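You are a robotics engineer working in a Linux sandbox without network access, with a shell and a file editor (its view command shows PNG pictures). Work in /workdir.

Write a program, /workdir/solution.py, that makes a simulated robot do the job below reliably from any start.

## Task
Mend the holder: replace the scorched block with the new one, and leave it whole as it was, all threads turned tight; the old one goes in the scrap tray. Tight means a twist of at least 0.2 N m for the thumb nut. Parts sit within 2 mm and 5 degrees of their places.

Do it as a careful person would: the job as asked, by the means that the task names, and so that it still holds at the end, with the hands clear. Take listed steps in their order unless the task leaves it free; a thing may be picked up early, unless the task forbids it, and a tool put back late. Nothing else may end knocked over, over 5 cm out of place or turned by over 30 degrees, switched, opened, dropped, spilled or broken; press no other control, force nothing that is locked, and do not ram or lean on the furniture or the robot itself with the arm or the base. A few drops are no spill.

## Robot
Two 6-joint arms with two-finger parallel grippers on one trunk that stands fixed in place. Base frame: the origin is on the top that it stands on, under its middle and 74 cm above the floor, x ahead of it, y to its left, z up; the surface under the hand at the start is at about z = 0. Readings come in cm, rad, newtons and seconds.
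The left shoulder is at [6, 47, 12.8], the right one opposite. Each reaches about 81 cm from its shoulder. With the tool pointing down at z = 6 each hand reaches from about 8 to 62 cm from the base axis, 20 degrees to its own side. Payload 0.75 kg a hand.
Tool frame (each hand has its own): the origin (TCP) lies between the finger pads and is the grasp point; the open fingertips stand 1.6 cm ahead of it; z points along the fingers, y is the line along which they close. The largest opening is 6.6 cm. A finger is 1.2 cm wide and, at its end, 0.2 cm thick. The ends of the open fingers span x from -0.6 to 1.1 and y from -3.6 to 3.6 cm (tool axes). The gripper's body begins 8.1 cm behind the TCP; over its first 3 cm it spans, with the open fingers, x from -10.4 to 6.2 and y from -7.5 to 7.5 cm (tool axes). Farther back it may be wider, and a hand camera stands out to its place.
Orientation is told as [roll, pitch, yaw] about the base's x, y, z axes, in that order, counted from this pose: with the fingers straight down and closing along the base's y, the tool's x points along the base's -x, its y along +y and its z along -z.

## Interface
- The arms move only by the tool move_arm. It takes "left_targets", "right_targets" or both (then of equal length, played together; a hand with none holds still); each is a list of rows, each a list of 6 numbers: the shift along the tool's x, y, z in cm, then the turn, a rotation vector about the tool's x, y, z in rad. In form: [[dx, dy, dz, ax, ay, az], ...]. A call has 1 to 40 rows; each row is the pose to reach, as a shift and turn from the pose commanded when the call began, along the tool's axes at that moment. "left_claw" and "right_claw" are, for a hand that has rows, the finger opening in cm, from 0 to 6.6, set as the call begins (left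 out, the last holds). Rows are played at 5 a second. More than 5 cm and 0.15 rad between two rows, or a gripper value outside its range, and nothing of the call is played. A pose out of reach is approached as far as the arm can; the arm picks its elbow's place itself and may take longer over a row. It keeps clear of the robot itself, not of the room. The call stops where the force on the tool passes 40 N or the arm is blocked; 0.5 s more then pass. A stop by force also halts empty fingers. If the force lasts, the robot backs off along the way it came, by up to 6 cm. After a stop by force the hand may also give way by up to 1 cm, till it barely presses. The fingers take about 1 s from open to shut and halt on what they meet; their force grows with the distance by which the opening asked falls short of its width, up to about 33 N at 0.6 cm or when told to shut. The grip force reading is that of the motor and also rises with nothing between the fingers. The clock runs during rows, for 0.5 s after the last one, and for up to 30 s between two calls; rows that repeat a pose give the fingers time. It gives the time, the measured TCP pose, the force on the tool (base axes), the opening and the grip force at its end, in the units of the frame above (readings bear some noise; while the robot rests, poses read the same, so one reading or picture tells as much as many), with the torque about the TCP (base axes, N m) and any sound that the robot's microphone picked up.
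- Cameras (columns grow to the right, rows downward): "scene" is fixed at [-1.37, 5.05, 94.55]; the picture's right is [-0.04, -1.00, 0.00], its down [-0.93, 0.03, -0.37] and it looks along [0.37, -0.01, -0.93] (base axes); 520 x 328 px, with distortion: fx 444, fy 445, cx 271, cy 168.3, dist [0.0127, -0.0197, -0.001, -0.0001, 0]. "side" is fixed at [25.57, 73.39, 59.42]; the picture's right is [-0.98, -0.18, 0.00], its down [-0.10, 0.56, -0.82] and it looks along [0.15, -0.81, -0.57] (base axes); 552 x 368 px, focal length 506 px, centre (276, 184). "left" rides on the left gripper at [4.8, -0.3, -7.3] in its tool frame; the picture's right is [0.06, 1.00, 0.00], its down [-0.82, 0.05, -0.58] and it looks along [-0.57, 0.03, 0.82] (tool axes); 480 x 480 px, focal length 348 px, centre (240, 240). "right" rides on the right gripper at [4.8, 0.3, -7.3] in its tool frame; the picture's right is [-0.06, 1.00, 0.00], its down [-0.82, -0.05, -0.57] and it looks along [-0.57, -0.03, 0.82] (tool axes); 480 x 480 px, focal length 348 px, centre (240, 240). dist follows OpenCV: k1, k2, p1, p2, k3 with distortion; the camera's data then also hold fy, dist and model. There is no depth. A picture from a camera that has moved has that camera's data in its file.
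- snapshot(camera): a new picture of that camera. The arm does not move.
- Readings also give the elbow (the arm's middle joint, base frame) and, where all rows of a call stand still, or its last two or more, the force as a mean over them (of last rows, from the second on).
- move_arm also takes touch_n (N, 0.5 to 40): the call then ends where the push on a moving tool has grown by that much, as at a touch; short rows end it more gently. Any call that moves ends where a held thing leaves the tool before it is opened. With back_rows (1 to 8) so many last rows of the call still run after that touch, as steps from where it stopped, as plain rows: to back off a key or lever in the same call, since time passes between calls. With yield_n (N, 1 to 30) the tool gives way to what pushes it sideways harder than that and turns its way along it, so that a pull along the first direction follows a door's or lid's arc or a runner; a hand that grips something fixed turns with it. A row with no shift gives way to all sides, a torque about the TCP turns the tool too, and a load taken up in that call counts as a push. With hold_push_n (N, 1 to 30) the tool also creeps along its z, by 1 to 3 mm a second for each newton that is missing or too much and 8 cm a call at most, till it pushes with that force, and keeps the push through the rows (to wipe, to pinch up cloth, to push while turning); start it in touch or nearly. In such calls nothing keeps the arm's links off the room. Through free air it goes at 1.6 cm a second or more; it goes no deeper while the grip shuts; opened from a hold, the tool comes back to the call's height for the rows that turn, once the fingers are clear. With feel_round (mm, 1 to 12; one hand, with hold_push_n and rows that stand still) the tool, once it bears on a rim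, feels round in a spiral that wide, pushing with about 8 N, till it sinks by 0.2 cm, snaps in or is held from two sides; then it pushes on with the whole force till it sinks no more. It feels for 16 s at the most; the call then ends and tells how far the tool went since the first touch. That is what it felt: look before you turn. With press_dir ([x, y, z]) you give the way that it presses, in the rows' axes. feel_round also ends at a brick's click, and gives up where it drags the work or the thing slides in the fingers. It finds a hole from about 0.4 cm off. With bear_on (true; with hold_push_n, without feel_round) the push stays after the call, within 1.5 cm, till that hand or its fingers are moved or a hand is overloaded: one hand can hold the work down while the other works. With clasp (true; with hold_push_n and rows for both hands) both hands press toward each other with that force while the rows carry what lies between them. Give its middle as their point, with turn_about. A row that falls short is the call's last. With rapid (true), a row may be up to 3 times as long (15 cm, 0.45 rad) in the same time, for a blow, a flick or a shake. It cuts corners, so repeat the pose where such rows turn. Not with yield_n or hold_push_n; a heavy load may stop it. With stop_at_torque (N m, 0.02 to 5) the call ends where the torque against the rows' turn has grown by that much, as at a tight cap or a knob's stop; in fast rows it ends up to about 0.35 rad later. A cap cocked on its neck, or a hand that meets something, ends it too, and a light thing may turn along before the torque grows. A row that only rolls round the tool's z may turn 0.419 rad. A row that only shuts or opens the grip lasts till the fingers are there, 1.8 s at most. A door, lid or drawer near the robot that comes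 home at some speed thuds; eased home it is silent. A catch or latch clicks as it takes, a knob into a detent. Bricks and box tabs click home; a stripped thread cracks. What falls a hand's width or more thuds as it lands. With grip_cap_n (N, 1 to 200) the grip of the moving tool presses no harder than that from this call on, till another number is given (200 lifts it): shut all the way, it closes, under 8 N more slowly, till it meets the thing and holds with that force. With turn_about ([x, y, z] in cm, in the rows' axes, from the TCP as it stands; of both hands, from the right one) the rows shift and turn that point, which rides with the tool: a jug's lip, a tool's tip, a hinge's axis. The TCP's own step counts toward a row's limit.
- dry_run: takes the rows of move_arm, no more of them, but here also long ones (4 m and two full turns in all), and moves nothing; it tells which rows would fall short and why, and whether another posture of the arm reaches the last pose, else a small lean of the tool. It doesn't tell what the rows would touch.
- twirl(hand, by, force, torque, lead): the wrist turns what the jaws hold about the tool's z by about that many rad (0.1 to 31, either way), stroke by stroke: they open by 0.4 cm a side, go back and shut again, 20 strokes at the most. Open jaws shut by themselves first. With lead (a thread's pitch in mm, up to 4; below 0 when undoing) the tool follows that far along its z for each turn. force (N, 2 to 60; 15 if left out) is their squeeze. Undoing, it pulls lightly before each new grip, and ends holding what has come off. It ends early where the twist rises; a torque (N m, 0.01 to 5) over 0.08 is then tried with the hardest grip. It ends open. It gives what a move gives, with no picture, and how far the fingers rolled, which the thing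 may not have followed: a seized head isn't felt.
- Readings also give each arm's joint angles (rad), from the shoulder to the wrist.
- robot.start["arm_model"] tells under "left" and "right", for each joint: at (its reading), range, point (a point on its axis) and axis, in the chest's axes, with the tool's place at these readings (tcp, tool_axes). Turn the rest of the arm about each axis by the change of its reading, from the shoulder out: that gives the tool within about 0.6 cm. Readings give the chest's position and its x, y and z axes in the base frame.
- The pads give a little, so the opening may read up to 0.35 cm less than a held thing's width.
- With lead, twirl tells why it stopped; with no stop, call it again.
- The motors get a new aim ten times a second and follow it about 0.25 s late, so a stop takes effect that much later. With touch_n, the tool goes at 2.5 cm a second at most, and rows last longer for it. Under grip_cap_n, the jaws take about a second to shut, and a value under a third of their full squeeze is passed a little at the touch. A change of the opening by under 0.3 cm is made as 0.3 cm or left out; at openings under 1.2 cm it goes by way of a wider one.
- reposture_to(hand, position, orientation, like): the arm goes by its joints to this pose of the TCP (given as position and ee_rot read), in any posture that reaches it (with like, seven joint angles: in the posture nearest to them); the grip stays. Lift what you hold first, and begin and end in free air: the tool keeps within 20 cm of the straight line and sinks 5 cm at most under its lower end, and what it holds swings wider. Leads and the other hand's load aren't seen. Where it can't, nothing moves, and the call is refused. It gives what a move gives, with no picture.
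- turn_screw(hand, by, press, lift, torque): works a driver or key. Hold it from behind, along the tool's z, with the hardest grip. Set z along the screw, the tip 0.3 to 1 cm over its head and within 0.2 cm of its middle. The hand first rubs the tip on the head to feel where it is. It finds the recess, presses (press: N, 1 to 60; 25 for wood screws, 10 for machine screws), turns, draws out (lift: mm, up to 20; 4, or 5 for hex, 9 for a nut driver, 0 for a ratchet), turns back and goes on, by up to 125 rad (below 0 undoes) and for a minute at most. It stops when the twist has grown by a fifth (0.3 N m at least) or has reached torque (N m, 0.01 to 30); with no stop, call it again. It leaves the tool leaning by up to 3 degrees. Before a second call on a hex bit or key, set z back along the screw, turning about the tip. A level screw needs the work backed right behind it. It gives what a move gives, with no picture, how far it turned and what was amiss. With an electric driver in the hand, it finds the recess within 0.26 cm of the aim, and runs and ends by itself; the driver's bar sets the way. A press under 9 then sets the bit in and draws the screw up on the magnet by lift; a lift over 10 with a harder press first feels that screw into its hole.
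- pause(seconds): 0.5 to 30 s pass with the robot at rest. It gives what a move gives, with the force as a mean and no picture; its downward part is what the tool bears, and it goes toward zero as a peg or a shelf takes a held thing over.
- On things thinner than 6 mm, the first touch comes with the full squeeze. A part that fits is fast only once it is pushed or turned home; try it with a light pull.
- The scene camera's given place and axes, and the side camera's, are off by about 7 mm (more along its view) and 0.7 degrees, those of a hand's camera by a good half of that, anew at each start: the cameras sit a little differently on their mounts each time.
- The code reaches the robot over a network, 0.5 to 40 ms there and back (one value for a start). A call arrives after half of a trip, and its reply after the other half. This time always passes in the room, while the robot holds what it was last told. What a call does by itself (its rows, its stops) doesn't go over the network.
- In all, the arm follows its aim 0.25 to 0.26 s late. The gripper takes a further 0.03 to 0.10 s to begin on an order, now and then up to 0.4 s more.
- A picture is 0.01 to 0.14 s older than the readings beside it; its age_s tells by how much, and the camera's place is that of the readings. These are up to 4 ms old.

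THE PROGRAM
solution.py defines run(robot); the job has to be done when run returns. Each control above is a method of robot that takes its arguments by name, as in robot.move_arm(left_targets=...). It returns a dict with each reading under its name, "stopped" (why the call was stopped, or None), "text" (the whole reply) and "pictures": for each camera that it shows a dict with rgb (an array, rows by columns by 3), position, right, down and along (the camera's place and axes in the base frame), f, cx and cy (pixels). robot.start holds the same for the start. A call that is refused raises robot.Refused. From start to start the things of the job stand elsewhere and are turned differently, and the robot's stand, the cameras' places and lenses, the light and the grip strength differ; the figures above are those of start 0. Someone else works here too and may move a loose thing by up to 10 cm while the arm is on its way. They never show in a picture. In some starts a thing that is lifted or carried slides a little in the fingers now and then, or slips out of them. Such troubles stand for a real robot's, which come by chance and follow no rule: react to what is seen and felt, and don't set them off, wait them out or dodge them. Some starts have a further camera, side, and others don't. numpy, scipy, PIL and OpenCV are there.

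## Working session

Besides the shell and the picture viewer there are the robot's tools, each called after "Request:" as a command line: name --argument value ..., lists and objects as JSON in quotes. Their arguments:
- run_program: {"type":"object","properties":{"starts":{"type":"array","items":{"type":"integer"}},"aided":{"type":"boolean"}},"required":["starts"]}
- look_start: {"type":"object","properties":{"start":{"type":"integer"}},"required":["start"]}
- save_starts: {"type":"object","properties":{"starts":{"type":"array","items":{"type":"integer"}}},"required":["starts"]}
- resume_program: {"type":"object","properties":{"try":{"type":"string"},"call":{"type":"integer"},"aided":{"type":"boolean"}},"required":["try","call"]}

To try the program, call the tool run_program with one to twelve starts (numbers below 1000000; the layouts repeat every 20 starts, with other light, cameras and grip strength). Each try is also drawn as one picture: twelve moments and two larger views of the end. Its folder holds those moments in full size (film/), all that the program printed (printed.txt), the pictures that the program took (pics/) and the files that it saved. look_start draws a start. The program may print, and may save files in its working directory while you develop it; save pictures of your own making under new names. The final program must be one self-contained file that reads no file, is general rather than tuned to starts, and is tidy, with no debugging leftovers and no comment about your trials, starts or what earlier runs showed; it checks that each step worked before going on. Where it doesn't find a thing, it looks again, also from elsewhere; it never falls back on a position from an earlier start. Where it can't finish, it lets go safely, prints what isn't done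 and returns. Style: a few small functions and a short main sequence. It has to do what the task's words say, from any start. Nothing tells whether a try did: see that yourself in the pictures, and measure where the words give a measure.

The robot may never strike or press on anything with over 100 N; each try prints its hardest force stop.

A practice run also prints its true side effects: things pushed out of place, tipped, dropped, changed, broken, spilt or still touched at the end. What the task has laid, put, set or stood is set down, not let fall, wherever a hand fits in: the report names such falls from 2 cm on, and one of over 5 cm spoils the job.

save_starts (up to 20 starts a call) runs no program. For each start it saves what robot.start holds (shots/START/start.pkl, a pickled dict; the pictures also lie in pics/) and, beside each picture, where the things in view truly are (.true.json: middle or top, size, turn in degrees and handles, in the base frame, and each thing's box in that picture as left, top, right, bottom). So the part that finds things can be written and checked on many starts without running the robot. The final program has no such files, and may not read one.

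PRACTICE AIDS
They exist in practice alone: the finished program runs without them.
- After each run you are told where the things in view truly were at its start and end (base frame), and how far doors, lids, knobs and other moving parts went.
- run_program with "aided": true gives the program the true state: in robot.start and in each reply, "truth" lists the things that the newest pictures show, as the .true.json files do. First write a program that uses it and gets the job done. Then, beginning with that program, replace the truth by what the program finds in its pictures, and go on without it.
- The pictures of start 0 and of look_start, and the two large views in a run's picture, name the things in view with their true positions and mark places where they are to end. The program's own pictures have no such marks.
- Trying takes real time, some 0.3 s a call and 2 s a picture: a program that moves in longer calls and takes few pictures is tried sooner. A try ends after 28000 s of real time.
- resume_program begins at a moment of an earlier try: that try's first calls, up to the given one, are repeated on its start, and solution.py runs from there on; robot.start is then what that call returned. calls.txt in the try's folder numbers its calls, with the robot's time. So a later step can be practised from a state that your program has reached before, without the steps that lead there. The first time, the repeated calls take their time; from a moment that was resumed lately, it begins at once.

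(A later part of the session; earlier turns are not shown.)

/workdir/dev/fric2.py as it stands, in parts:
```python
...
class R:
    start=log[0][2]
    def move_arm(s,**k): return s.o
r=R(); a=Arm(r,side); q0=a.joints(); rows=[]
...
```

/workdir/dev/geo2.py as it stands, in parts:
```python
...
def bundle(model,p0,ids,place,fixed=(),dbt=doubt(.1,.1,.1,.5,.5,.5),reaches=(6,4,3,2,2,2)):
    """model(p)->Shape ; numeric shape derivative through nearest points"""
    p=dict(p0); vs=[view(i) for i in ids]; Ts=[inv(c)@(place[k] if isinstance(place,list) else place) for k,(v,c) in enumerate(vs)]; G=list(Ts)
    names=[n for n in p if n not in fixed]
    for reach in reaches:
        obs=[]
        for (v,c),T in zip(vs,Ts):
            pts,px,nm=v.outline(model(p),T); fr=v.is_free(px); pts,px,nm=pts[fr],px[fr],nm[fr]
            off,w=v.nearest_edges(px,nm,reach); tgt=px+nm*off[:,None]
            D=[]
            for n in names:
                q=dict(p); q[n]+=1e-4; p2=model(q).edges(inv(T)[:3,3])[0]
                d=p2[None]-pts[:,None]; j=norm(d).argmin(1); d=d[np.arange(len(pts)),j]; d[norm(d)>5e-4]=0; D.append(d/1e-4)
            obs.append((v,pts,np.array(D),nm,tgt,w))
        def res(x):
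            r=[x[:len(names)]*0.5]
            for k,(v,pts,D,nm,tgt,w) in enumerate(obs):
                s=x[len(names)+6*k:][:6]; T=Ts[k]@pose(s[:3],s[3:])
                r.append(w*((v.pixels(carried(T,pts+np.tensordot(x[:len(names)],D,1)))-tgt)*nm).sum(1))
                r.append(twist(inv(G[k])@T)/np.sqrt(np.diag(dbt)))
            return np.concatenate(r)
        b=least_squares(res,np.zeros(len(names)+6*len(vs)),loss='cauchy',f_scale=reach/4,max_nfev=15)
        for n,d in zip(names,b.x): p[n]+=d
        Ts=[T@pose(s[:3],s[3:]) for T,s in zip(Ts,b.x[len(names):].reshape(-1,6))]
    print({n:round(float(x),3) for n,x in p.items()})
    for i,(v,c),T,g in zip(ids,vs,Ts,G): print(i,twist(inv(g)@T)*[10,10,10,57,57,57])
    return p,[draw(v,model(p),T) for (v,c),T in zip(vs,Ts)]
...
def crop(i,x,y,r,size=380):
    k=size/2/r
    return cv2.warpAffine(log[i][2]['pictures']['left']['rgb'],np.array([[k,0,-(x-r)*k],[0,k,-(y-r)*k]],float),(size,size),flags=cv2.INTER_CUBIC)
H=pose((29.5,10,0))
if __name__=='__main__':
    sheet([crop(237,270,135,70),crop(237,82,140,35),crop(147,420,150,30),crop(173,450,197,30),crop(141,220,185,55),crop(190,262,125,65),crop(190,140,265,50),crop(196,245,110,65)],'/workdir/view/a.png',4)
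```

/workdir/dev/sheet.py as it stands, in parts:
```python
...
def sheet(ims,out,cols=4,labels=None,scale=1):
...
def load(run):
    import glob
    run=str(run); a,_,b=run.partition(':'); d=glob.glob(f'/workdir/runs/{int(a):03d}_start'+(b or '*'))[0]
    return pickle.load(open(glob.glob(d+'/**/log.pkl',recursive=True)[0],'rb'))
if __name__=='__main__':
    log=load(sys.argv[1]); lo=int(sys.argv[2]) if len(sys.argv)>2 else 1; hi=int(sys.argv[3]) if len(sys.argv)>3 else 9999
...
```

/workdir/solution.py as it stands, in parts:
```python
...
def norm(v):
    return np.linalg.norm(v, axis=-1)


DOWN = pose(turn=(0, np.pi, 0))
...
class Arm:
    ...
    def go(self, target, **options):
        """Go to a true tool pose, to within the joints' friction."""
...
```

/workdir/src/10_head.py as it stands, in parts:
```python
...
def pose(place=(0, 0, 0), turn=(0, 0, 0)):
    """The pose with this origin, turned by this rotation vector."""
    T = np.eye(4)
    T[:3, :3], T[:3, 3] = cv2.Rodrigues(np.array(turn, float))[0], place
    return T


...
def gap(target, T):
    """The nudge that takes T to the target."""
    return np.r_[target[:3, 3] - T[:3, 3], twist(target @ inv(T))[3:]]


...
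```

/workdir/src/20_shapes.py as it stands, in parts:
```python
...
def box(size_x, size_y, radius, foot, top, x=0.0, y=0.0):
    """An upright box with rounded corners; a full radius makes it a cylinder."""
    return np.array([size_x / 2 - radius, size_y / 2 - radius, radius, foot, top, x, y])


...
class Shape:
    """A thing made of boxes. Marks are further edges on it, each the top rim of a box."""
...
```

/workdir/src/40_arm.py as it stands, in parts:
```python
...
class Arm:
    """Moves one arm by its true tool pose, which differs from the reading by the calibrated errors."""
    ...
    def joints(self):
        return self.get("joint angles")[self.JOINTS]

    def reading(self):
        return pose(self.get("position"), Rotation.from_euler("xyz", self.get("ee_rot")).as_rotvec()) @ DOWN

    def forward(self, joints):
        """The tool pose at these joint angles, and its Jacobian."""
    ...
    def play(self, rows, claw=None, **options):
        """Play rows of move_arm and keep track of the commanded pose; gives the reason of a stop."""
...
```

View /workdir/view/a.png

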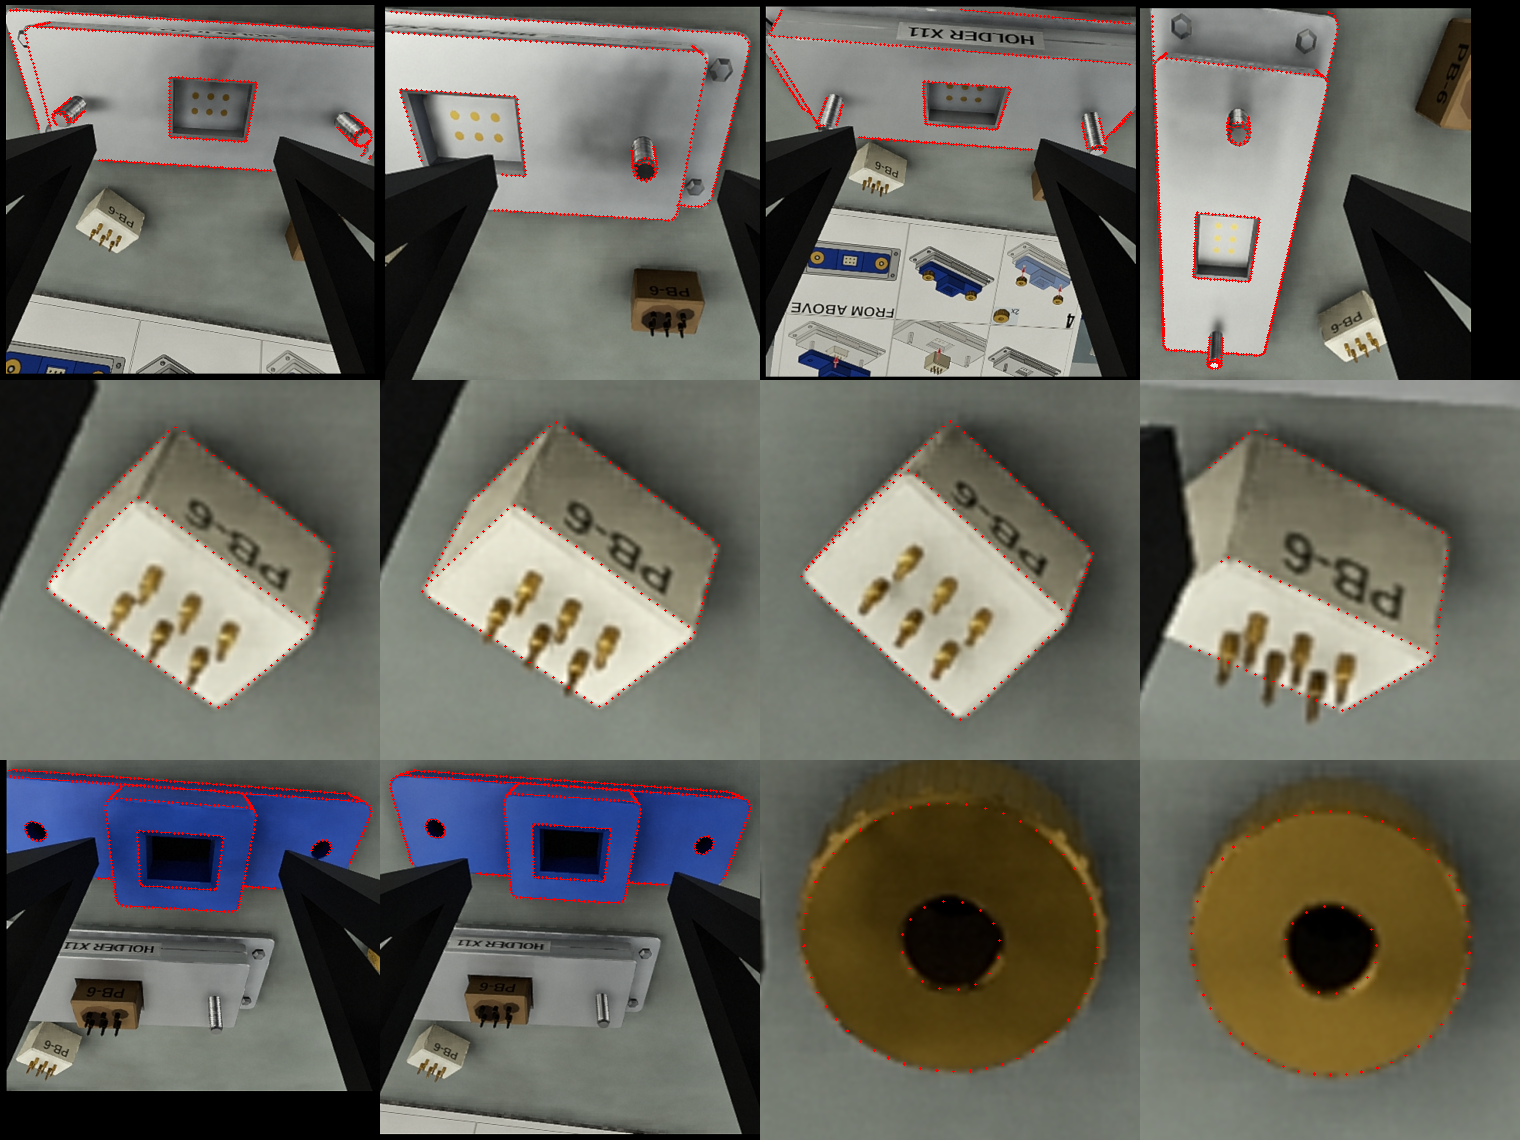

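```bash
cd /workdir && cat > dev/geo3.py <<'E'
exec(open('/workdir/dev/geo2.py').read().split("if __name__")[0].replace("    for i,(v,c),T,g in zip(ids,vs,Ts,G): print","    for i,(v,c),T,g in list(zip(ids,vs,Ts,G))[:3]: print"))
def cyl(d,a,b,x=0,y=0): return box(d,d,d/2,a,b,x,y)
def base(p):
    return Shape([box(p['fx'],p['fy'],.57,0,.49),box(p['bx'],p['by'],.36,.49,2.4)]+[cyl(p['sd'],2.4,p['sh']-.1,0,s*p['sy']) for s in (1,-1)],
      [box(p['px'],p['py'],0,0,2.4)]+[cyl(p['td'],0,p['sh'],0,s*p['sy']) for s in (1,-1)]+[cyl(p['pd'],0,p['pz'],a*p['pa'],b*p['pb']) for a in (1,-1) for b in (1,0,-1)],feet=False)
p,ims=bundle(base,dict(fx=7.17,fy=20.09,bx=6.35,by=16.32,sd=.8,sh=4.5,sy=6.4,px=3.0,py=4.0,td=.6,pd=.34,pz=1.42,pa=.38,pb=.76),[235,237,239,241,243,246,249],H,fixed=['sy'],reaches=(4,3,2,2,2))
def block(p): return Shape([box(p['x'],p['y'],.1,p['f'],p['h'])])
B=pose((38.4,3.7,0),(0,0,np.radians(-43)))
p,ims2=bundle(block,dict(x=2.6,y=3.6,h=2.3,f=0),[145,151,153,188,190,194,196,237,241,243],B,fixed=['y','f'])
def nest(p): return Shape([box(p['x'],p['y'],.62,0,1.4),box(p['tx'],p['ty'],.34,1.4,3.6)],[box(p['wx'],p['wy'],0,0,3.6)]+[cyl(p['hd'],0,1.4,0,s*p['sy']) for s in (1,-1)])
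p,ims3=bundle(nest,dict(x=4.4,y=16,tx=4.4,ty=5.2,wx=2.35,wy=3.1,hd=.9,sy=6.4),[182,184,186],pose((19.6,14,0)),fixed=['y'])
sheet([ims[1],ims[3],crop(80,235,310,30),crop(143,237,310,30),crop(141,232,300,45),crop(128,205,438,25),crop(130,232,160,70),crop(196,150,180,45)],'/workdir/view/a.png',4)
E
python3 dev/geo3.py
```

```text
{'fx': 7.129, 'fy': 20.047, 'bx': 6.291, 'by': 16.288, 'sd': 0.773, 'sh': 4.538, 'sy': 6.4, 'px': 2.956, 'py': 3.97, 'td': 0.579, 'pd': 0.34, 'pz': 1.42, 'pa': 0.38, 'pb': 0.76}
235 [ 0.043  0.016  0.717  0.032 -0.028  0.025]
237 [-0.538  0.134  0.301 -0.043 -0.077 -0.03 ]
239 [-1.071  0.515 -0.281  0.058 -0.272 -0.084]
{'x': 2.613, 'y': 3.6, 'h': 2.287, 'f': 0.0}
145 [ 0.058  0.279  1.886 -0.303 -0.653  0.012]
151 [-0.36  -0.164  1.393  0.265 -0.318  0.314]
153 [-0.04  -1.027  3.035 -0.04  -1.19  -0.01 ]
{'x': 4.39, 'y': 16.0, 'tx': 4.402, 'ty': 5.2, 'wx': 2.284, 'wy': 3.112, 'hd': 0.863, 'sy': 6.424}
182 [-1.541 -0.188 -0.131  0.307 -0.026 -0.26 ]
184 [-1.175 -0.613  0.392  0.135 -0.037 -0.266]
186 [-1.163 -0.652  0.996  0.206  0.03  -0.226]
```

View /workdir/view/a.png

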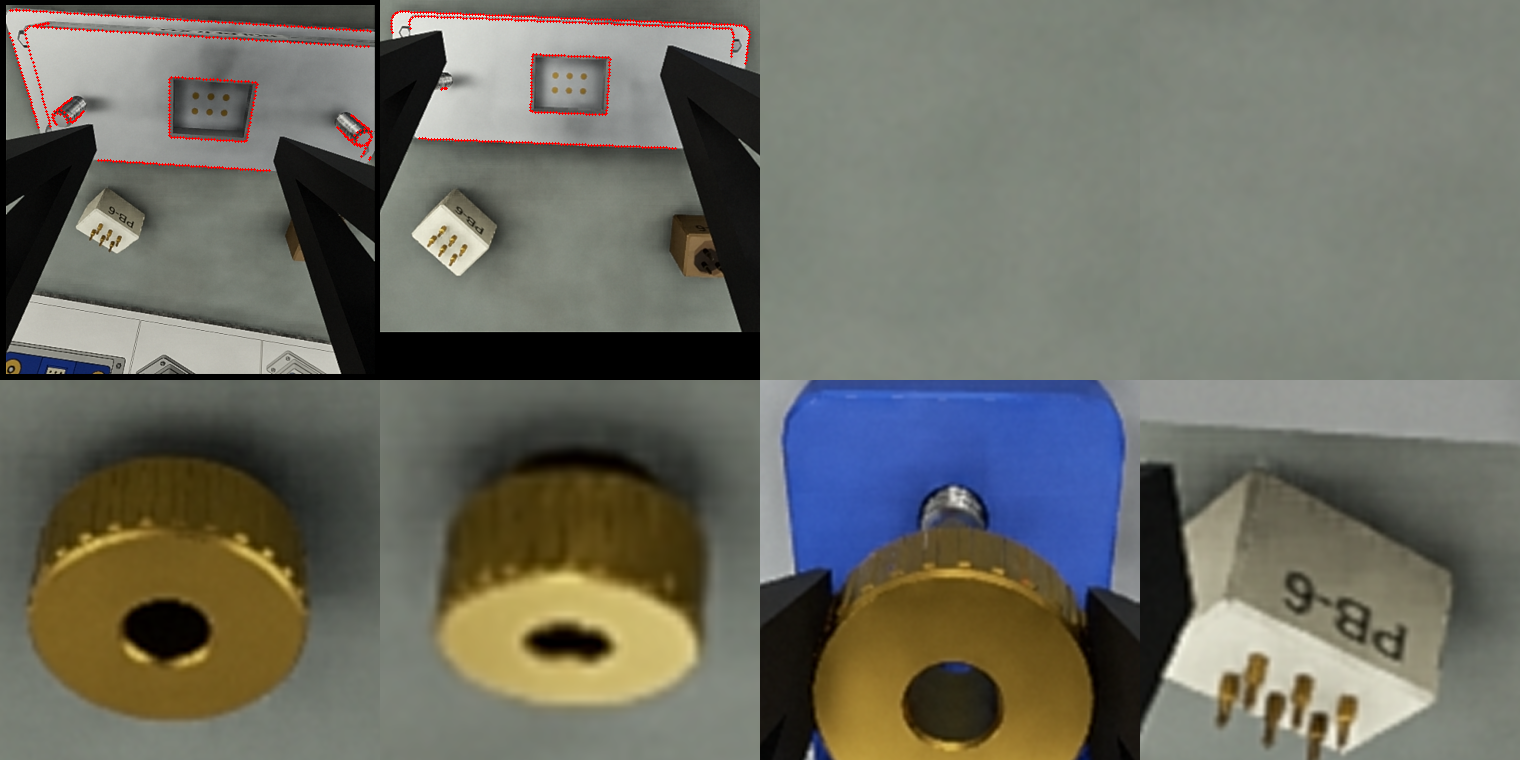

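```bash
cd /workdir && cat dev/e4.py dev/fric2.py; cat > dev/fric3.py <<'E'
import sys,pickle,glob; sys.path.insert(0,'/workdir/dev')
from sheet import *
for f in sorted(glob.glob('/workdir/src/[1-4]*.py')): exec(open(f).read())
np.set_printoptions(precision=1,suppress=True,linewidth=170,floatmode='fixed')
class R: pass
def replay(run,side):
    log=load(run); r=R(); r.start=log[0][2]; a=Arm(r,side); out=[]
    for i,(n,k,o) in enumerate(log):
        if n=='move_arm' and f'{side}_targets' in k:
            r.move_arm=lambda **kk:o
            q0=a.joints(); a.play(k[f'{side}_targets']); q=a.joints()
            lag=np.linalg.solve(a.forward(q)[1],gap(a.command,a.reading()))
            out.append((i,q,q-q0,lag,o['stopped'],len(k[f'{side}_targets'])))
    return out
if __name__=='__main__':
  o=replay(sys.argv[1],sys.argv[2]); prev=None
  for i,q,d,lag,st,n in o[int(sys.argv[3]):int(sys.argv[4])]:
    c=q+lag
    if prev is not None: print(i,n,' | '.join('%6.1f %6.1f %5.1f'%(1000*(c-prev)[j],1000*d[j],1000*lag[j]) for j in range(6)))
    prev=c
E
python3 dev/fric3.py 7:1 left 0 45
```

```text
def run(robot):
    global HOLD
    L,R=Arm(robot,'left'),Arm(robot,'right')
    R.go(pose((25,-45,22))@DOWN)
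    out=[]
    for cfg,(hold,k) in enumerate([(0,1),(1,1),(1,.6),(2,.8),(0,.6)]):
        HOLD=hold; L.FRICTION=Arm.FRICTION*k; rng=np.random.default_rng(1)
        for t in range(6):
            T=pose((rng.uniform(20,34),rng.uniform(-2,25),12),(0,0,rng.uniform(-1.5,1)))@DOWN
            L.go(T)
            for ph,TT in enumerate((T,raised(T,-2),raised(T,0))):
                E=[]
                for i in range(4):
                    L.glide(TT); E.append(gap(TT,L.tool()))
                out.append((cfg,ph,np.array(E)))
    pickle.dump(out,open('out.pkl','wb'))
import sys; sys.path.insert(0,'..')
from solution import *
from sheet import *
log=load(sys.argv[1]); side=sys.argv[2]
class R:
    start=log[0][2]
    def move_arm(s,**k): return s.o
r=R(); a=Arm(r,side); q0=a.joints(); rows=[]
for i,(n,k,o) in enumerate(log):
    if n!='move_arm' or side+'_targets' not in k: continue
    r.o=o; a.play(k[side+'_targets']); q=a.joints(); J=a.forward(q)[1]
    e=np.linalg.solve(J,gap(a.command,a.reading())); 
    tau=J.T@np.r_[a.get('wrist_force')/100,a.get('wrist_torque')]
    if int(sys.argv[3])<=i<=int(sys.argv[4]): print(i,'dq',np.int32(np.round((q-q0)*1e3)),'e',np.int32(np.round(e*1e3)),'tau',tau.round(2),len(k[side+'_targets']))
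    q0=q
3 1   -2.7    0.0  -7.1 |   -4.6   -3.0  -5.6 |    8.1   10.0   6.7 |   -3.4   -5.0  -2.0 |   -7.4  -11.0  -2.4 |   -6.9   -7.0  -7.5
4 1   -3.3   -7.0  -3.3 |   -0.8    0.0  -6.4 |  -16.2    0.0  -9.5 |    6.7    7.0  -2.2 |    8.0    4.0   1.6 |    5.2    0.0  -2.4
5 1   10.9    2.0   5.6 |    0.2    0.0  -6.1 |   -0.9   -2.0  -8.3 |   -8.9   -8.0  -3.1 |   -6.3   -6.0   1.3 |   -2.4   -7.0   2.2
6 1    0.8    3.0   3.4 |    7.4   -2.0   3.3 |   15.1    2.0   4.7 |    7.7    5.0  -0.5 |   10.0    6.0   5.3 |   17.0    8.0  11.2
7 2  -11.0   -3.0  -4.6 |   38.6   32.0   9.8 |   38.3   38.0   5.0 |   -7.1   -7.0  -0.6 |  -73.8  -68.0  -0.5 |  -11.3    0.0  -0.1
8 1    5.7    1.0   0.1 |  -20.8   -6.0  -5.0 |   -6.3    2.0  -3.3 |    8.7    8.0   0.2 |    0.4    0.0  -0.1 |   -0.0   -1.0   0.9
9 1    3.6   -1.0   4.7 |   19.8    0.0  14.8 |   -8.9   -2.0 -10.2 |   -7.5   -1.0  -6.3 |    4.4    3.0   1.3 |    8.4   -2.0  11.3
10 1    2.1    0.0   6.8 |    3.2    4.0  14.0 |    8.1    0.0  -2.1 |   -3.8   -2.0  -8.1 |   -7.2   -5.0  -0.9 |    3.3    0.0  14.6
11 3    1.2    1.0   6.9 |  -47.3  -30.0  -3.3 |  -49.3  -40.0 -11.5 |    1.2   -3.0  -3.9 |   74.5   70.0   3.6 |   -1.6    0.0  13.0
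12 1   -3.6    0.0   3.3 |   10.0    0.0   6.7 |    7.3    0.0  -4.2 |    7.3    3.0   0.4 |   -5.0   -6.0   4.6 |   -7.4    0.0   5.6
13 1    4.8    4.0   4.1 |    9.9    4.0  12.5 |    0.5    0.0  -3.7 |   -4.6    0.0  -4.2 |   10.5    6.0   9.2 |    9.4    9.0   6.0
14 1  -12.2   -2.0  -6.1 |  -19.0   -2.0  -4.5 |   -0.9    0.0  -4.6 |    3.4   -3.0   2.3 |   -5.6    1.0   2.5 |  -17.4   -7.0  -4.4
15 7  149.9  136.0   7.8 |  565.6  544.0  17.1 | -782.7 -766.0 -21.3 |    1.1    0.0   3.4 |  224.1  220.0   6.6 |  847.0  829.0  13.5
16 1    7.0    9.0   5.8 |   15.3   27.0   5.4 |  -20.6  -38.0  -3.9 |    5.7    3.0   6.0 |    7.7   19.0  -4.7 |   13.6   17.0  10.2
17 1  -10.1    0.0  -4.3 |  -28.8   -7.0 -16.4 |   31.9   21.0   6.9 |   -4.6   -2.0   3.4 |  -17.1  -17.0  -4.8 |  -16.2    0.0  -6.0
18 1   -2.8   -4.0  -3.1 |   -3.8   -4.0 -16.3 |  -17.1   -7.0  -3.2 |    4.8    4.0   4.2 |    9.5   10.0  -5.3 |   -5.1   -3.0  -8.1
19 1    9.7   -1.0   7.6 |    7.5   -2.0  -6.8 |   18.0    7.0   7.8 |   -8.4   -4.0  -0.2 |   -9.9  -10.0  -5.2 |   -1.1   -6.0  -3.2
20 2    3.9    5.0   6.5 |   25.2    9.0   9.4 |   38.7   42.0   4.5 |    7.3    5.0   2.1 |  -52.6  -54.0  -3.8 |   14.5    4.0   7.4
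21 1  -10.9   -2.0  -2.4 |    6.0    5.0  10.3 |  -16.1    0.0 -11.7 |   -7.7   -5.0  -0.6 |    5.5    0.0   1.7 |   -0.1    0.0   7.3
22 1   -0.5    0.0  -3.0 |    0.6    2.0   9.0 |    1.0   -2.0  -8.6 |    7.6    4.0   3.0 |    0.4    2.0   0.1 |   -3.9    3.0   0.4
23 1   -0.5    0.0  -3.5 |  -17.2    0.0  -8.3 |   11.7    0.0   3.1 |   -6.6   -5.0   1.4 |   -4.6   -4.0  -0.5 |  -11.9   -3.0  -8.5
24 3   -0.6    0.0  -4.0 |  -14.4   -2.0 -20.7 |  -60.6  -51.0  -6.5 |    8.5    3.0   6.8 |   66.9   65.0   1.4 |    9.1    0.0   0.7
25 1   -0.8    0.0  -4.8 |  -12.0   -8.0 -24.7 |   20.9    0.0  14.4 |    0.4    5.0   2.2 |   -7.1    1.0  -6.7 |   -8.9    0.0  -8.2
26 1   -0.2    0.0  -5.0 |   -4.4   -9.0 -20.1 |    6.9   12.0   9.3 |  -10.6  -10.0   1.6 |   -5.5  -10.0  -2.2 |    6.2    0.0  -2.0
27 1    4.2    0.0  -0.8 |   22.7    0.0   2.6 |  -20.8   -5.0  -6.5 |    9.4    7.0   4.0 |   10.3    7.0   1.1 |    4.5    0.0   2.5
28 3   -1.2    0.0  -2.1 | -107.3  -89.0 -15.7 |  181.5  169.0   6.0 |   -4.5   -2.0   1.5 |  -69.3  -72.0   3.8 |  312.1  307.0   7.6
29 1   -5.9   -2.0  -6.0 |  -16.9  -16.0 -16.6 |    8.1    7.0   7.1 |    4.2    2.0   3.6 |    7.7   13.0  -1.5 |    7.2   10.0   4.8
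30 1    1.7   -1.0  -3.3 |   -0.3   -1.0 -15.9 |    0.3    2.0   5.4 |   -5.6    0.0  -2.0 |  -13.7  -11.0  -4.2 |  -12.1    0.0  -7.3
31 1    6.9    0.0   3.6 |   17.2    0.0   1.2 |  -12.7    0.0  -7.3 |   -1.3   -7.0   3.7 |    5.9   -3.0   4.7 |   -2.7   -1.0  -9.0
32 1    1.8    1.0   4.4 |   -9.1    0.0  -7.8 |   16.8    4.0   5.4 |   10.9   12.0   2.5 |    6.6    8.0   3.3 |   -1.8   -2.0  -8.8
33 2    0.4    2.0   2.7 |   25.8    8.0  10.0 |   36.6   36.0   6.0 |  -12.1  -10.0   0.4 |  -67.2  -59.0  -4.9 |    5.5    0.0  -3.3
34 1   -8.9    0.0  -6.1 |    9.7    7.0  12.7 |    1.1    6.0   1.1 |    8.1    1.0   7.5 |   -3.2   -9.0   0.9 |    4.0    0.0   0.8
35 1   -1.7   -3.0  -4.8 |    2.3    5.0  10.0 |  -20.1   -6.0 -13.0 |    1.9    5.0   4.4 |   11.7   11.0   1.6 |   -4.5    0.0  -3.8
36 1    9.7    0.0   4.9 |  -21.2    0.0 -11.2 |   16.5   -1.0   4.5 |   -6.5   -1.0  -1.1 |  -10.6   -5.0  -4.0 |   -0.4    0.0  -4.2
37 3    1.5    1.0   5.4 |  -19.1  -10.0 -20.3 |  -56.8  -53.0   0.7 |   -2.6   -4.0   0.3 |   64.5   68.0  -7.5 |    1.4    0.0  -2.8
38 1   -0.9    2.0   2.5 |   -9.2  -14.0 -15.5 |   27.8   19.0   9.5 |    7.6    5.0   3.0 |  -15.4  -16.0  -6.9 |    2.3    0.0  -0.5
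39 1   -7.5    0.0  -5.0 |   21.2   -2.0   7.7 |  -20.3   -3.0  -7.8 |   -8.1   -8.0   2.9 |   10.8    5.0  -1.1 |   -7.0    0.0  -7.6
40 1   -1.8   -2.0  -4.9 |    8.0    4.0  11.7 |   -3.0   -2.0  -8.8 |   10.1    8.0   5.1 |    1.4   -2.0   2.3 |    9.3    0.0   1.7
41 5  133.5  121.0   7.6 | -441.4 -417.0 -12.7 |  600.2  580.0  11.4 |   -6.6   -3.0   1.4 | -159.4 -153.0  -4.0 |   98.8   91.0   9.5
42 1    7.5   10.0   5.1 |  -13.4  -23.0  -3.2 |   10.3   21.0   0.7 |    5.2   -2.0   8.6 |   -2.2  -12.0   5.8 |    6.9   17.0  -0.6
43 1  -10.7    0.0  -5.6 |   27.9   12.0  12.7 |  -26.0  -11.0 -14.3 |    3.0    2.0   9.6 |   13.8   12.0   7.6 |  -19.6   -9.0 -11.2
44 1   -2.3   -1.0  -6.9 |  -18.8   -2.0  -4.1 |    4.7   -2.0  -7.6 |    1.3    2.0   8.9 |   -6.7   -2.0   2.9 |    0.3   -1.0  -9.9
45 1   -1.9   -2.0  -6.8 |   17.7    2.0  11.6 |   -4.4   -1.0 -11.0 |   -6.4   -4.0   6.5 |    2.5    0.0   5.4 |   10.4    0.0   0.5
46 3    4.3    0.0  -2.5 |   27.2   25.0  13.8 |   55.0   42.0   2.0 |    8.8   11.0   4.3 |  -70.6  -68.0   2.7 |    1.1    3.0  -1.3
```

```bash
cd /workdir && cat > dev/fric4.py <<'E'
exec(open('/workdir/dev/fric3.py').read().split("if __name__")[0])
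# lag in joint space after moves, its autocorrelation, and cartesian form
for run in ('7:1','7:2','7:3'):
    o=replay(run,'left')[2:]
    D=np.array([x[2] for x in o])*1e3; L=np.array([x[3] for x in o])*1e3
    out=[]
    for j in range(6):
        m=np.abs(D[:,j])>3; s=np.sign(D[m,j]); A=np.c_[s,np.ones(m.sum())]; c=np.linalg.lstsq(A,L[m,j],rcond=None)[0]
        r=np.full(len(o),np.nan); r[m]=L[m,j]-A@c
        ac=[np.nanmean(r[k:]*r[:len(r)-k])/np.nanvar(r) for k in (1,2,4,8,16)]
        out.append(r); print(run,j,'fric %.1f bias %.1f sd %.1f'%(*c,np.nanstd(r)),np.array(ac)*10)
    R_=np.array(out); C=np.array([[np.nanmean(a*b)/np.nanstd(a)/np.nanstd(b) for a in R_] for b in R_]); print(C*10)
E
python3 dev/fric4.py
```

```text
7:1 0 fric 4.2 bias -0.8 sd 2.7 [ 5.4 -0.6  3.3  1.1 -1.3]
7:1 1 fric 10.0 bias 0.0 sd 5.3 [ 6.2  2.6  1.7  2.6 -3.3]
7:1 2 fric 7.2 bias -3.7 sd 4.3 [3.3 3.0 2.0 2.5 0.6]
7:1 3 fric 0.9 bias 3.4 sd 3.4 [ 7.1  4.0  2.4 -0.6 -2.0]
7:1 4 fric 1.1 bias 1.8 sd 3.9 [ 4.6  2.6  1.7  0.5 -1.8]
7:1 5 fric 5.1 bias -2.0 sd 4.4 [ 4.3  1.7  3.1  0.1 -0.4]
[[10.0 -0.9  3.1 -6.1 -1.3  8.8]
 [-0.9 10.0 -5.6 -0.4  6.0 -2.8]
 [ 3.1 -5.6 10.0 -1.1 -8.0  0.9]
 [-6.1 -0.4 -1.1 10.0 -1.0 -5.1]
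 [-1.3  6.0 -8.0 -1.0 10.0 -1.0]
 [ 8.8 -2.8  0.9 -5.1 -1.0 10.0]]
7:2 0 fric 3.9 bias -1.2 sd 3.0 [7.4 2.8 1.8 1.3 0.8]
7:2 1 fric 10.1 bias -5.7 sd 7.2 [ 7.9  5.3  1.7  1.6 -2.1]
7:2 2 fric 7.4 bias 4.9 sd 6.4 [6.4 4.7 2.1 2.6 0.1]
7:2 3 fric 1.3 bias 7.0 sd 2.9 [ 6.4  4.0  1.2  0.9 -1.3]
7:2 4 fric 1.4 bias -4.6 sd 5.0 [ 4.4  3.5  2.2  1.0 -0.4]
7:2 5 fric 5.7 bias -2.3 sd 4.2 [3.7 2.6 1.2 0.6 1.2]
[[10.0  0.4  1.6 -3.8 -1.3  7.9]
 [ 0.4 10.0 -7.7 -1.5  4.4 -0.1]
 [ 1.6 -7.7 10.0 -0.7 -8.4  0.5]
 [-3.8 -1.5 -0.7 10.0  1.0 -1.9]
 [-1.3  4.4 -8.4  1.0 10.0  0.6]
 [ 7.9 -0.1  0.5 -1.9  0.6 10.0]]
7:3 0 fric 5.7 bias -3.0 sd 2.9 [ 4.6  6.6  3.2 -2.6 -2.6]
7:3 1 fric 10.6 bias -6.6 sd 5.7 [ 6.5  5.4  3.5  0.7 -2.1]
7:3 2 fric 7.3 bias -2.2 sd 5.8 [ 3.8  1.4  1.4  0.2 -0.0]
7:3 3 fric 1.2 bias 7.5 sd 2.7 [ 6.3  2.1  3.2  1.8 -0.7]
7:3 4 fric 1.0 bias 0.9 sd 5.0 [ 5.6  4.1  2.6  1.7 -0.6]
7:3 5 fric 4.3 bias -3.3 sd 4.2 [ 4.3  3.0  2.8  0.8 -1.0]
[[10.0  2.3 -0.2 -3.5  0.0  7.1]
 [ 2.3 10.0 -5.8 -2.4  5.1 -0.7]
 [-0.2 -5.8 10.0  0.8 -8.2  0.2]
 [-3.5 -2.4  0.8 10.0 -0.2 -2.7]
 [ 0.0  5.1 -8.2 -0.2 10.0 -0.3]
 [ 7.1 -0.7  0.2 -2.7 -0.3 10.0]]
```

```bash
cd /workdir && cat > dev/e6.py <<'E'
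def run(robot):
    L,R=Arm(robot,'left'),Arm(robot,'right')
    R.go(pose((25,-47,24))@DOWN); L.go(pose((25,47,24))@DOWN)
    robot.snapshot(camera='scene')
E
cat src/[1-4]*.py dev/e6.py dev/foot.py > solution.py; cat dev/summ.py; python3 - <<'E'
import json,numpy as np,pickle
for s in range(20):
    th={}
    for c in ('scene','side','left','right'):
        try:
            for t in json.load(open(f'/workdir/shots/{s}/pics/000_{c}.true.json'))['things']:
                if 'centre' in t: th[t['name'],tuple(t['centre'])]=t
        except FileNotFoundError: pass
    st=pickle.load(open(f'/workdir/shots/{s}/start.pkl','rb'))
    g=lambda n:[t for (k,_),t in th.items() if k==n]
    def dist(p,t):
        a=np.radians(t['yaw']); d=np.array(p[:2])-t['centre'][:2]; u=np.array([d@[np.cos(a),np.sin(a)],d@[-np.sin(a),np.cos(a)]])
        return round(float(np.linalg.norm(np.maximum(np.abs(u)-np.array(t['size'][:2])/2,0))),1)
    b=g('block'); b=b[0]['centre'] if b else [0,0]
    tr=g('scrap tray')[0]
    print(s,'H',g('connector nest')[0]['centre'][:2],'B',b[:2],'T',tr['centre'][:2],'b-leaf',[dist(b,t) for t in g('test holder leaflet')],'t-leaf',[dist(tr['centre'],t) for t in g('test holder leaflet')],'b-tray',dist(b,tr),'bins',[(dist(b,t),dist(tr['centre'],t)) for t in g('parts bin')],sorted({k for k,_ in th}-{'block','scrap tray','connector nest','thumb nut','scorched block','test holder leaflet','parts bin','harness clip'}),np.round(st['left_position']).astype(int),np.round(st['right_position']).astype(int))
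E
```

```text
import pickle,json,numpy as np,cv2,glob
ims=[]
for i in range(20):
    s=pickle.load(open(f'shots/{i}/start.pkl','rb'))
    T={}
    t=json.load(open(f'shots/{i}/pics/000_scene.true.json'))
    print('---',i,list(s['pictures']),s['left_position'],s['right_position'],s['chest position'],s['arm_model']['left']['point'][1],s['pictures']['scene']['position'],s['pictures']['scene']['rgb'].shape,s['pictures']['scene']['f'],s['pictures']['left']['f'],s['pictures']['right']['f'])
    for th in t['things']:
        if 'centre' in th: print('   ',th['name'],th['centre'],th['size'],th['yaw'],th['tilt'])
    im=s['pictures']['scene']['rgb']
    ims.append(cv2.resize(im,(520,328)))
for k in range(2):
    a=ims[k*10:(k+1)*10]+[ims[0]*0]*2
    g=np.vstack([np.hstack(a[r*3:r*3+3]) for r in range(4)])
    cv2.imwrite(f'view/scenes{k}.png',g[...,::-1])
0 H [29.5, 10.0] B [38.4, 3.7] T [32.6, -14.4] b-leaf [13.4] t-leaf [17.7] b-tray 12.0 bins [(43.7, 25.4)] [] [29 20 29] [ 34 -10  22]
1 H [24.5, 5.0] B [31.6, 12.4] T [32.9, -17.2] b-leaf [14.5] t-leaf [13.7] b-tray 21.6 bins [] [] [32 15 23] [ 33 -11  26]
2 H [29.5, 5.0] B [37.4, 5.9] T [29.6, -13.3] b-leaf [13.4] t-leaf [16.3] b-tray 14.7 bins [(50.9, 31.4)] [] [37 20 23] [ 33 -13  22]
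3 H [29.5, 15.0] B [39.1, 8.4] T [25.3, -6.9] b-leaf [8.9] t-leaf [25.3] b-tray 13.5 bins [(43.4, 27.8)] [] [31 28 32] [35 -4 22]
4 H [29.5, 15.0] B [40.7, 40.9] T [34.7, -7.8] b-leaf [15.0] t-leaf [13.7] b-tray 42.1 bins [] [] [29 30 30] [29 -1 22]
5 H [24.5, 5.0] B [36.8, 6.9] T [33.8, -12.2] b-leaf [11.0] t-leaf [18.2] b-tray 11.5 bins [(52.0, 32.8)] [] [31 18 27] [ 33 -13  26]
6 H [29.5, 5.0] B [26.2, 17.0] T [42.1, 6.0] b-leaf [27.0] t-leaf [10.5] b-tray 13.3 bins [] [] [28 21 30] [35 -4 22]
7 H [29.5, 0.0] B [35.9, -10.7] T [15.7, -13.1] b-leaf [9.2] t-leaf [28.5] b-tray 11.8 bins [(39.2, 38.2)] [] [35  7 22] [ 34 -24  23]
8 H [29.5, 10.0] B [41.9, 16.9] T [36.6, -11.1] b-leaf [5.2] t-leaf [13.2] b-tray 20.6 bins [] [] [33 26 23] [29 -2 22]
9 H [29.5, 10.0] B [24.0, 18.3] T [24.4, -16.3] b-leaf [24.2] t-leaf [31.1] b-tray 26.0 bins [(58.0, 23.5)] [] [35 23 25] [34 -8 22]
10 H [24.5, 0.0] B [22.3, 12.2] T [21.8, -26.9] b-leaf [24.0] t-leaf [29.0] b-tray 31.3 bins [(61.8, 22.7)] [] [34  8 22] [ 36 -21  23]
11 H [29.5, 0.0] B [48.5, 21.0] T [23.6, -22.8] b-leaf [9.6] t-leaf [23.5] b-tray 43.2 bins [] [] [31 16 23] [ 33 -12  22]
12 H [29.5, 0.0] B [37.3, 18.1] T [27.3, -23.5] b-leaf [14.1] t-leaf [23.3] b-tray 35.3 bins [] [] [33 13 25] [ 33 -12  26]Traceback (most recent call last):
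  File "<stdin>", line 15, in <module>
IndexError: list index out of range
```

Request:
run_program --starts '[20,21,22,23,24,25,26,27,28,29]' --aided true

```text
start 20: the program ran to its end; ended at 6 s after 3 calls; force stops 0; side effects: none; picture: runs/009_start20/film.png
truly, at the start (base frame, cm): block middle [38.4, 3.7, 1.7], turned -133.0 degrees; connector nest middle [29.5, 10.0, 4.2], turned -90.0 degrees; thumb nut middle [29.5, 16.4, 4.6], turned -90.0 degrees; thumb nut middle [29.5, 3.6, 4.6], turned -90.0 degrees; scorched block middle [29.5, 10.0, 3.1], turned -90.0 degrees; scrap tray top [32.6, -14.4, 0.4], turned -105.0 degrees; scrap tray middle [32.6, -14.4, 1.4], turned -105.0 degrees; test holder leaflet middle [63.0, 9.6, 13.3], turned -101.0 degrees; parts bin middle [37.0, 66.0, 5.0], turned -88.0 degrees; parts bin middle [37.0, -47.0, 5.0], turned -92.0 degrees
truly, at the end (base frame, cm): block middle [38.4, 3.7, 1.7], turned -133.0 degrees; connector nest middle [29.5, 10.0, 4.2], turned -90.0 degrees; thumb nut middle [29.5, 16.4, 4.6], turned -90.0 degrees; thumb nut middle [29.5, 3.6, 4.6], turned -90.0 degrees; scorched block middle [29.5, 10.0, 3.1], turned -90.0 degrees; scrap tray top [32.6, -14.4, 0.4], turned -105.0 degrees; parts bin middle [37.0, -47.0, 5.0], turned -92.0 degrees; parts bin middle [37.0, 66.0, 5.0], turned -88.0 degrees; scrap tray middle [32.6, -14.4, 1.4], turned -105.0 degrees

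start 21: the program ran to its end; ended at 6 s after 3 calls; force stops 0; side effects: none; picture: runs/009_start21/film.png
truly, at the start (base frame, cm): block middle [31.6, 12.4, 1.7], turned -45.0 degrees; connector nest middle [24.5, 5.0, 4.2], turned -90.0 degrees; thumb nut middle [24.5, 11.4, 4.6], turned -90.0 degrees; thumb nut middle [24.5, -1.4, 4.6], turned -90.0 degrees; scorched block middle [24.5, 5.0, 3.1], turned -90.0 degrees; scrap tray top [32.9, -17.2, 0.4], turned -105.0 degrees; scrap tray middle [32.9, -17.2, 1.4], turned -105.0 degrees; test holder leaflet middle [56.0, -1.1, 13.3], turned -89.0 degrees
truly, at the end (base frame, cm): block middle [31.6, 12.4, 1.7], turned -45.0 degrees; connector nest middle [24.5, 5.0, 4.2], turned -90.0 degrees; thumb nut middle [24.5, 11.4, 4.6], turned -90.0 degrees; thumb nut middle [24.5, -1.4, 4.6], turned -90.0 degrees; scorched block middle [24.5, 5.0, 3.1], turned -90.0 degrees; scrap tray top [32.9, -17.2, 0.4], turned -105.0 degrees; parts bin middle [32.0, -52.0, 5.0], turned -92.0 degrees; parts bin middle [32.0, 61.0, 5.0], turned -88.0 degrees; scrap tray middle [32.9, -17.2, 1.4], turned -105.0 degrees; harness clip middle [58.9, -49.6, 1.2], turned -20.0 degrees; parts bin middle [61.0, -52.0, 5.0], turned -88.0 degrees; harness clip middle [61.1, -54.8, 1.2], turned 10.0 degrees

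start 22: the program ran to its end; ended at 6 s after 3 calls; force stops 0; side effects: none; picture: runs/009_start22/film.png
truly, at the start (base frame, cm): block middle [37.4, 5.9, 1.7], turned 168.0 degrees; connector nest middle [29.5, 5.0, 4.2], turned -90.0 degrees; thumb nut middle [29.5, 11.4, 4.6], turned -90.0 degrees; thumb nut middle [29.5, -1.4, 4.6], turned -90.0 degrees; scorched block middle [29.5, 5.0, 3.1], turned -90.0 degrees; scrap tray top [29.6, -13.3, 0.4], turned 176.0 degrees; scrap tray middle [29.6, -13.3, 1.4], turned 176.0 degrees; test holder leaflet middle [59.4, -1.1, 13.3], turned -104.0 degrees
truly, at the end (base frame, cm): block middle [37.4, 5.9, 1.7], turned 168.0 degrees; connector nest middle [29.5, 5.0, 4.2], turned -90.0 degrees; thumb nut middle [29.5, 11.4, 4.6], turned -90.0 degrees; thumb nut middle [29.5, -1.4, 4.6], turned -90.0 degrees; scorched block middle [29.5, 5.0, 3.1], turned -90.0 degrees; scrap tray top [29.6, -13.3, 0.4], turned 176.0 degrees; parts bin middle [37.0, -52.0, 5.0], turned -92.0 degrees; scrap tray middle [29.6, -13.3, 1.4], turned 176.0 degrees

start 23: the program ran to its end; ended at 6 s after 3 calls; force stops 0; side effects: none; picture: runs/009_start23/film.png
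truly, at the start (base frame, cm): block middle [39.1, 8.4, 1.7], turned -36.0 degrees; connector nest middle [29.5, 15.0, 4.2], turned -90.0 degrees; thumb nut middle [29.5, 21.4, 4.6], turned -90.0 degrees; thumb nut middle [29.5, 8.6, 4.6], turned -90.0 degrees; scorched block middle [29.5, 15.0, 3.1], turned -90.0 degrees; scrap tray top [25.3, -6.9, 0.4], turned -70.0 degrees; scrap tray middle [25.3, -6.9, 1.4], turned -70.0 degrees; test holder leaflet middle [59.1, 2.6, 13.3], turned -79.0 degrees; parts bin middle [37.0, -42.0, 5.0], turned -92.0 degrees
truly, at the end (base frame, cm): block middle [39.1, 8.4, 1.7], turned -36.0 degrees; connector nest middle [29.5, 15.0, 4.2], turned -90.0 degrees; thumb nut middle [29.5, 21.4, 4.6], turned -90.0 degrees; thumb nut middle [29.5, 8.6, 4.6], turned -90.0 degrees; scorched block middle [29.5, 15.0, 3.1], turned -90.0 degrees; scrap tray top [25.3, -6.9, 0.4], turned -70.0 degrees; parts bin middle [37.0, -42.0, 5.0], turned -92.0 degrees; parts bin middle [37.0, 71.0, 5.0], turned -88.0 degrees

start 24: the program ran to its end; ended at 3 s after 3 calls; force stops 0; side effects: none; picture: runs/009_start24/film.png
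truly, at the start (base frame, cm): block middle [40.7, 40.9, 1.7], turned 11.0 degrees; connector nest middle [29.5, 15.0, 4.2], turned -90.0 degrees; thumb nut middle [29.5, 21.4, 4.6], turned -90.0 degrees; thumb nut middle [29.5, 8.6, 4.6], turned -90.0 degrees; scorched block middle [29.5, 15.0, 3.1], turned -90.0 degrees; scrap tray top [34.7, -7.8, 0.4], turned -96.0 degrees; parts bin middle [37.0, -42.0, 5.0], turned -92.0 degrees; harness clip middle [63.9, -39.6, 1.2], turned -20.0 degrees; harness clip middle [66.1, -44.8, 1.2], turned 10.0 degrees; parts bin middle [66.0, -42.0, 5.0], turned -88.0 degrees; harness clip middle [72.0, -41.8, 1.2], turned -82.0 degrees; parts bin middle [37.0, 71.0, 5.0], turned -88.0 degrees; test holder leaflet middle [59.8, 19.1, 13.3], turned -107.0 degrees; scrap tray middle [34.7, -7.8, 1.4], turned -96.0 degrees
truly, at the end (base frame, cm): block middle [40.7, 40.9, 1.7], turned 11.0 degrees; connector nest middle [29.5, 15.0, 4.2], turned -90.0 degrees; thumb nut middle [29.5, 21.4, 4.6], turned -90.0 degrees; thumb nut middle [29.5, 8.6, 4.6], turned -90.0 degrees; scorched block middle [29.5, 15.0, 3.1], turned -90.0 degrees; scrap tray top [34.7, -7.8, 0.4], turned -96.0 degrees; parts bin middle [37.0, -42.0, 5.0], turned -92.0 degrees; parts bin middle [37.0, 71.0, 5.0], turned -88.0 degrees

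start 25: the program ran to its end; ended at 6 s after 3 calls; force stops 0; side effects: none; picture: runs/009_start25/film.png
truly, at the start (base frame, cm): block middle [36.8, 6.9, 1.7], turned 121.0 degrees; connector nest middle [24.5, 5.0, 4.2], turned -90.0 degrees; thumb nut middle [24.5, 11.4, 4.6], turned -90.0 degrees; thumb nut middle [24.5, -1.4, 4.6], turned -90.0 degrees; scorched block middle [24.5, 5.0, 3.1], turned -90.0 degrees; scrap tray top [33.8, -12.2, 0.4], turned -82.0 degrees; scrap tray middle [33.8, -12.2, 1.4], turned -82.0 degrees; test holder leaflet middle [58.0, 6.8, 13.3], turned -77.0 degrees
truly, at the end (base frame, cm): block middle [36.8, 6.9, 1.7], turned 121.0 degrees; connector nest middle [24.5, 5.0, 4.2], turned -90.0 degrees; thumb nut middle [24.5, 11.4, 4.6], turned -90.0 degrees; thumb nut middle [24.5, -1.4, 4.6], turned -90.0 degrees; scorched block middle [24.5, 5.0, 3.1], turned -90.0 degrees; scrap tray top [33.8, -12.2, 0.4], turned -82.0 degrees; parts bin middle [32.0, -52.0, 5.0], turned -92.0 degrees; parts bin middle [32.0, 61.0, 5.0], turned -88.0 degrees; harness clip middle [58.9, -49.6, 1.2], turned -20.0 degrees; scrap tray middle [33.8, -12.2, 1.4], turned -82.0 degrees; parts bin middle [61.0, -52.0, 5.0], turned -88.0 degrees; harness clip middle [61.1, -54.8, 1.2], turned 10.0 degrees

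start 26: the program ran to its end; ended at 6 s after 3 calls; force stops 0; side effects: none; picture: runs/009_start26/film.png
truly, at the start (base frame, cm): block middle [26.2, 17.0, 1.7], turned 169.0 degrees; connector nest middle [29.5, 5.0, 4.2], turned -90.0 degrees; thumb nut middle [29.5, 11.4, 4.6], turned -90.0 degrees; thumb nut middle [29.5, -1.4, 4.6], turned -90.0 degrees; scorched block middle [29.5, 5.0, 3.1], turned -90.0 degrees; scrap tray top [42.1, 6.0, 0.4], turned -106.0 degrees; scrap tray middle [42.1, 6.0, 1.4], turned -106.0 degrees; test holder leaflet middle [62.0, 0.1, 13.3], turned -93.0 degrees; parts bin middle [37.0, 61.0, 5.0], turned -88.0 degrees
truly, at the end (base frame, cm): block middle [26.2, 17.0, 1.7], turned 169.0 degrees; connector nest middle [29.5, 5.0, 4.2], turned -90.0 degrees; thumb nut middle [29.5, 11.4, 4.6], turned -90.0 degrees; thumb nut middle [29.5, -1.4, 4.6], turned -90.0 degrees; scorched block middle [29.5, 5.0, 3.1], turned -90.0 degrees; scrap tray top [42.1, 6.0, 0.4], turned -106.0 degrees; parts bin middle [37.0, -52.0, 5.0], turned -92.0 degrees; parts bin middle [37.0, 61.0, 5.0], turned -88.0 degrees

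start 27: the program ran to its end; ended at 6 s after 3 calls; force stops 0; side effects: none; picture: runs/009_start27/film.png
truly, at the start (base frame, cm): block middle [35.9, -10.7, 1.7], turned 126.0 degrees; connector nest middle [29.5, 0.0, 4.2], turned -90.0 degrees; thumb nut middle [29.5, 6.4, 4.6], turned -90.0 degrees; thumb nut middle [29.5, -6.4, 4.6], turned -90.0 degrees; scorched block middle [29.5, 0.0, 3.1], turned -90.0 degrees; scrap tray top [15.7, -13.1, 0.4], turned 40.0 degrees; test holder leaflet middle [58.8, 1.8, 13.3], turned -105.0 degrees; scrap tray middle [15.7, -13.1, 1.4], turned 40.0 degrees; parts bin middle [37.0, -57.0, 5.0], turned -92.0 degrees
truly, at the end (base frame, cm): block middle [35.9, -10.7, 1.7], turned 126.0 degrees; connector nest middle [29.5, 0.0, 4.2], turned -90.0 degrees; thumb nut middle [29.5, 6.4, 4.6], turned -90.0 degrees; thumb nut middle [29.5, -6.4, 4.6], turned -90.0 degrees; scorched block middle [29.5, 0.0, 3.1], turned -90.0 degrees; scrap tray top [15.7, -13.1, 0.4], turned 40.0 degrees; parts bin middle [37.0, 56.0, 5.0], turned -88.0 degrees; parts bin middle [37.0, -57.0, 5.0], turned -92.0 degrees; scrap tray middle [15.7, -13.1, 1.4], turned 40.0 degrees

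start 28: the program ran to its end; ended at 6 s after 3 calls; force stops 0; side effects: none; picture: runs/009_start28/film.png
truly, at the start (base frame, cm): block middle [41.9, 16.9, 1.7], turned 93.0 degrees; connector nest middle [29.5, 10.0, 4.2], turned -90.0 degrees; thumb nut middle [29.5, 16.4, 4.6], turned -90.0 degrees; thumb nut middle [29.5, 3.6, 4.6], turned -90.0 degrees; scorched block middle [29.5, 10.0, 3.1], turned -90.0 degrees; scrap tray top [36.6, -11.1, 0.4], turned -85.0 degrees; scrap tray middle [36.6, -11.1, 1.4], turned -85.0 degrees; test holder leaflet middle [56.8, 17.0, 13.3], turned -88.0 degrees
truly, at the end (base frame, cm): block middle [41.9, 16.9, 1.7], turned 93.0 degrees; connector nest middle [29.5, 10.0, 4.2], turned -90.0 degrees; thumb nut middle [29.5, 16.4, 4.6], turned -90.0 degrees; thumb nut middle [29.5, 3.6, 4.6], turned -90.0 degrees; scorched block middle [29.5, 10.0, 3.1], turned -90.0 degrees; scrap tray top [36.6, -11.1, 0.4], turned -85.0 degrees; parts bin middle [37.0, -47.0, 5.0], turned -92.0 degrees; parts bin middle [37.0, 66.0, 5.0], turned -88.0 degrees; scrap tray middle [36.6, -11.1, 1.4], turned -85.0 degrees

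start 29: the program ran to its end; ended at 6 s after 3 calls; force stops 0; side effects: none; picture: runs/009_start29/film.png
truly, at the start (base frame, cm): block middle [24.0, 18.3, 1.7], turned 81.0 degrees; connector nest middle [29.5, 10.0, 4.2], turned -90.0 degrees; thumb nut middle [29.5, 16.4, 4.6], turned -90.0 degrees; thumb nut middle [29.5, 3.6, 4.6], turned -90.0 degrees; scorched block middle [29.5, 10.0, 3.1], turned -90.0 degrees; scrap tray top [24.4, -16.3, 0.4], turned -123.0 degrees; scrap tray middle [24.4, -16.3, 1.4], turned -123.0 degrees; test holder leaflet middle [59.3, 15.1, 13.3], turned -78.0 degrees
truly, at the end (base frame, cm): block middle [24.0, 18.3, 1.7], turned 81.0 degrees; connector nest middle [29.5, 10.0, 4.2], turned -90.0 degrees; thumb nut middle [29.5, 16.4, 4.6], turned -90.0 degrees; thumb nut middle [29.5, 3.6, 4.6], turned -90.0 degrees; scorched block middle [29.5, 10.0, 3.1], turned -90.0 degrees; scrap tray top [24.4, -16.3, 0.4], turned -123.0 degrees; parts bin middle [37.0, -47.0, 5.0], turned -92.0 degrees; parts bin middle [37.0, 66.0, 5.0], turned -88.0 degrees; scrap tray middle [24.4, -16.3, 1.4], turned -123.0 degrees
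```

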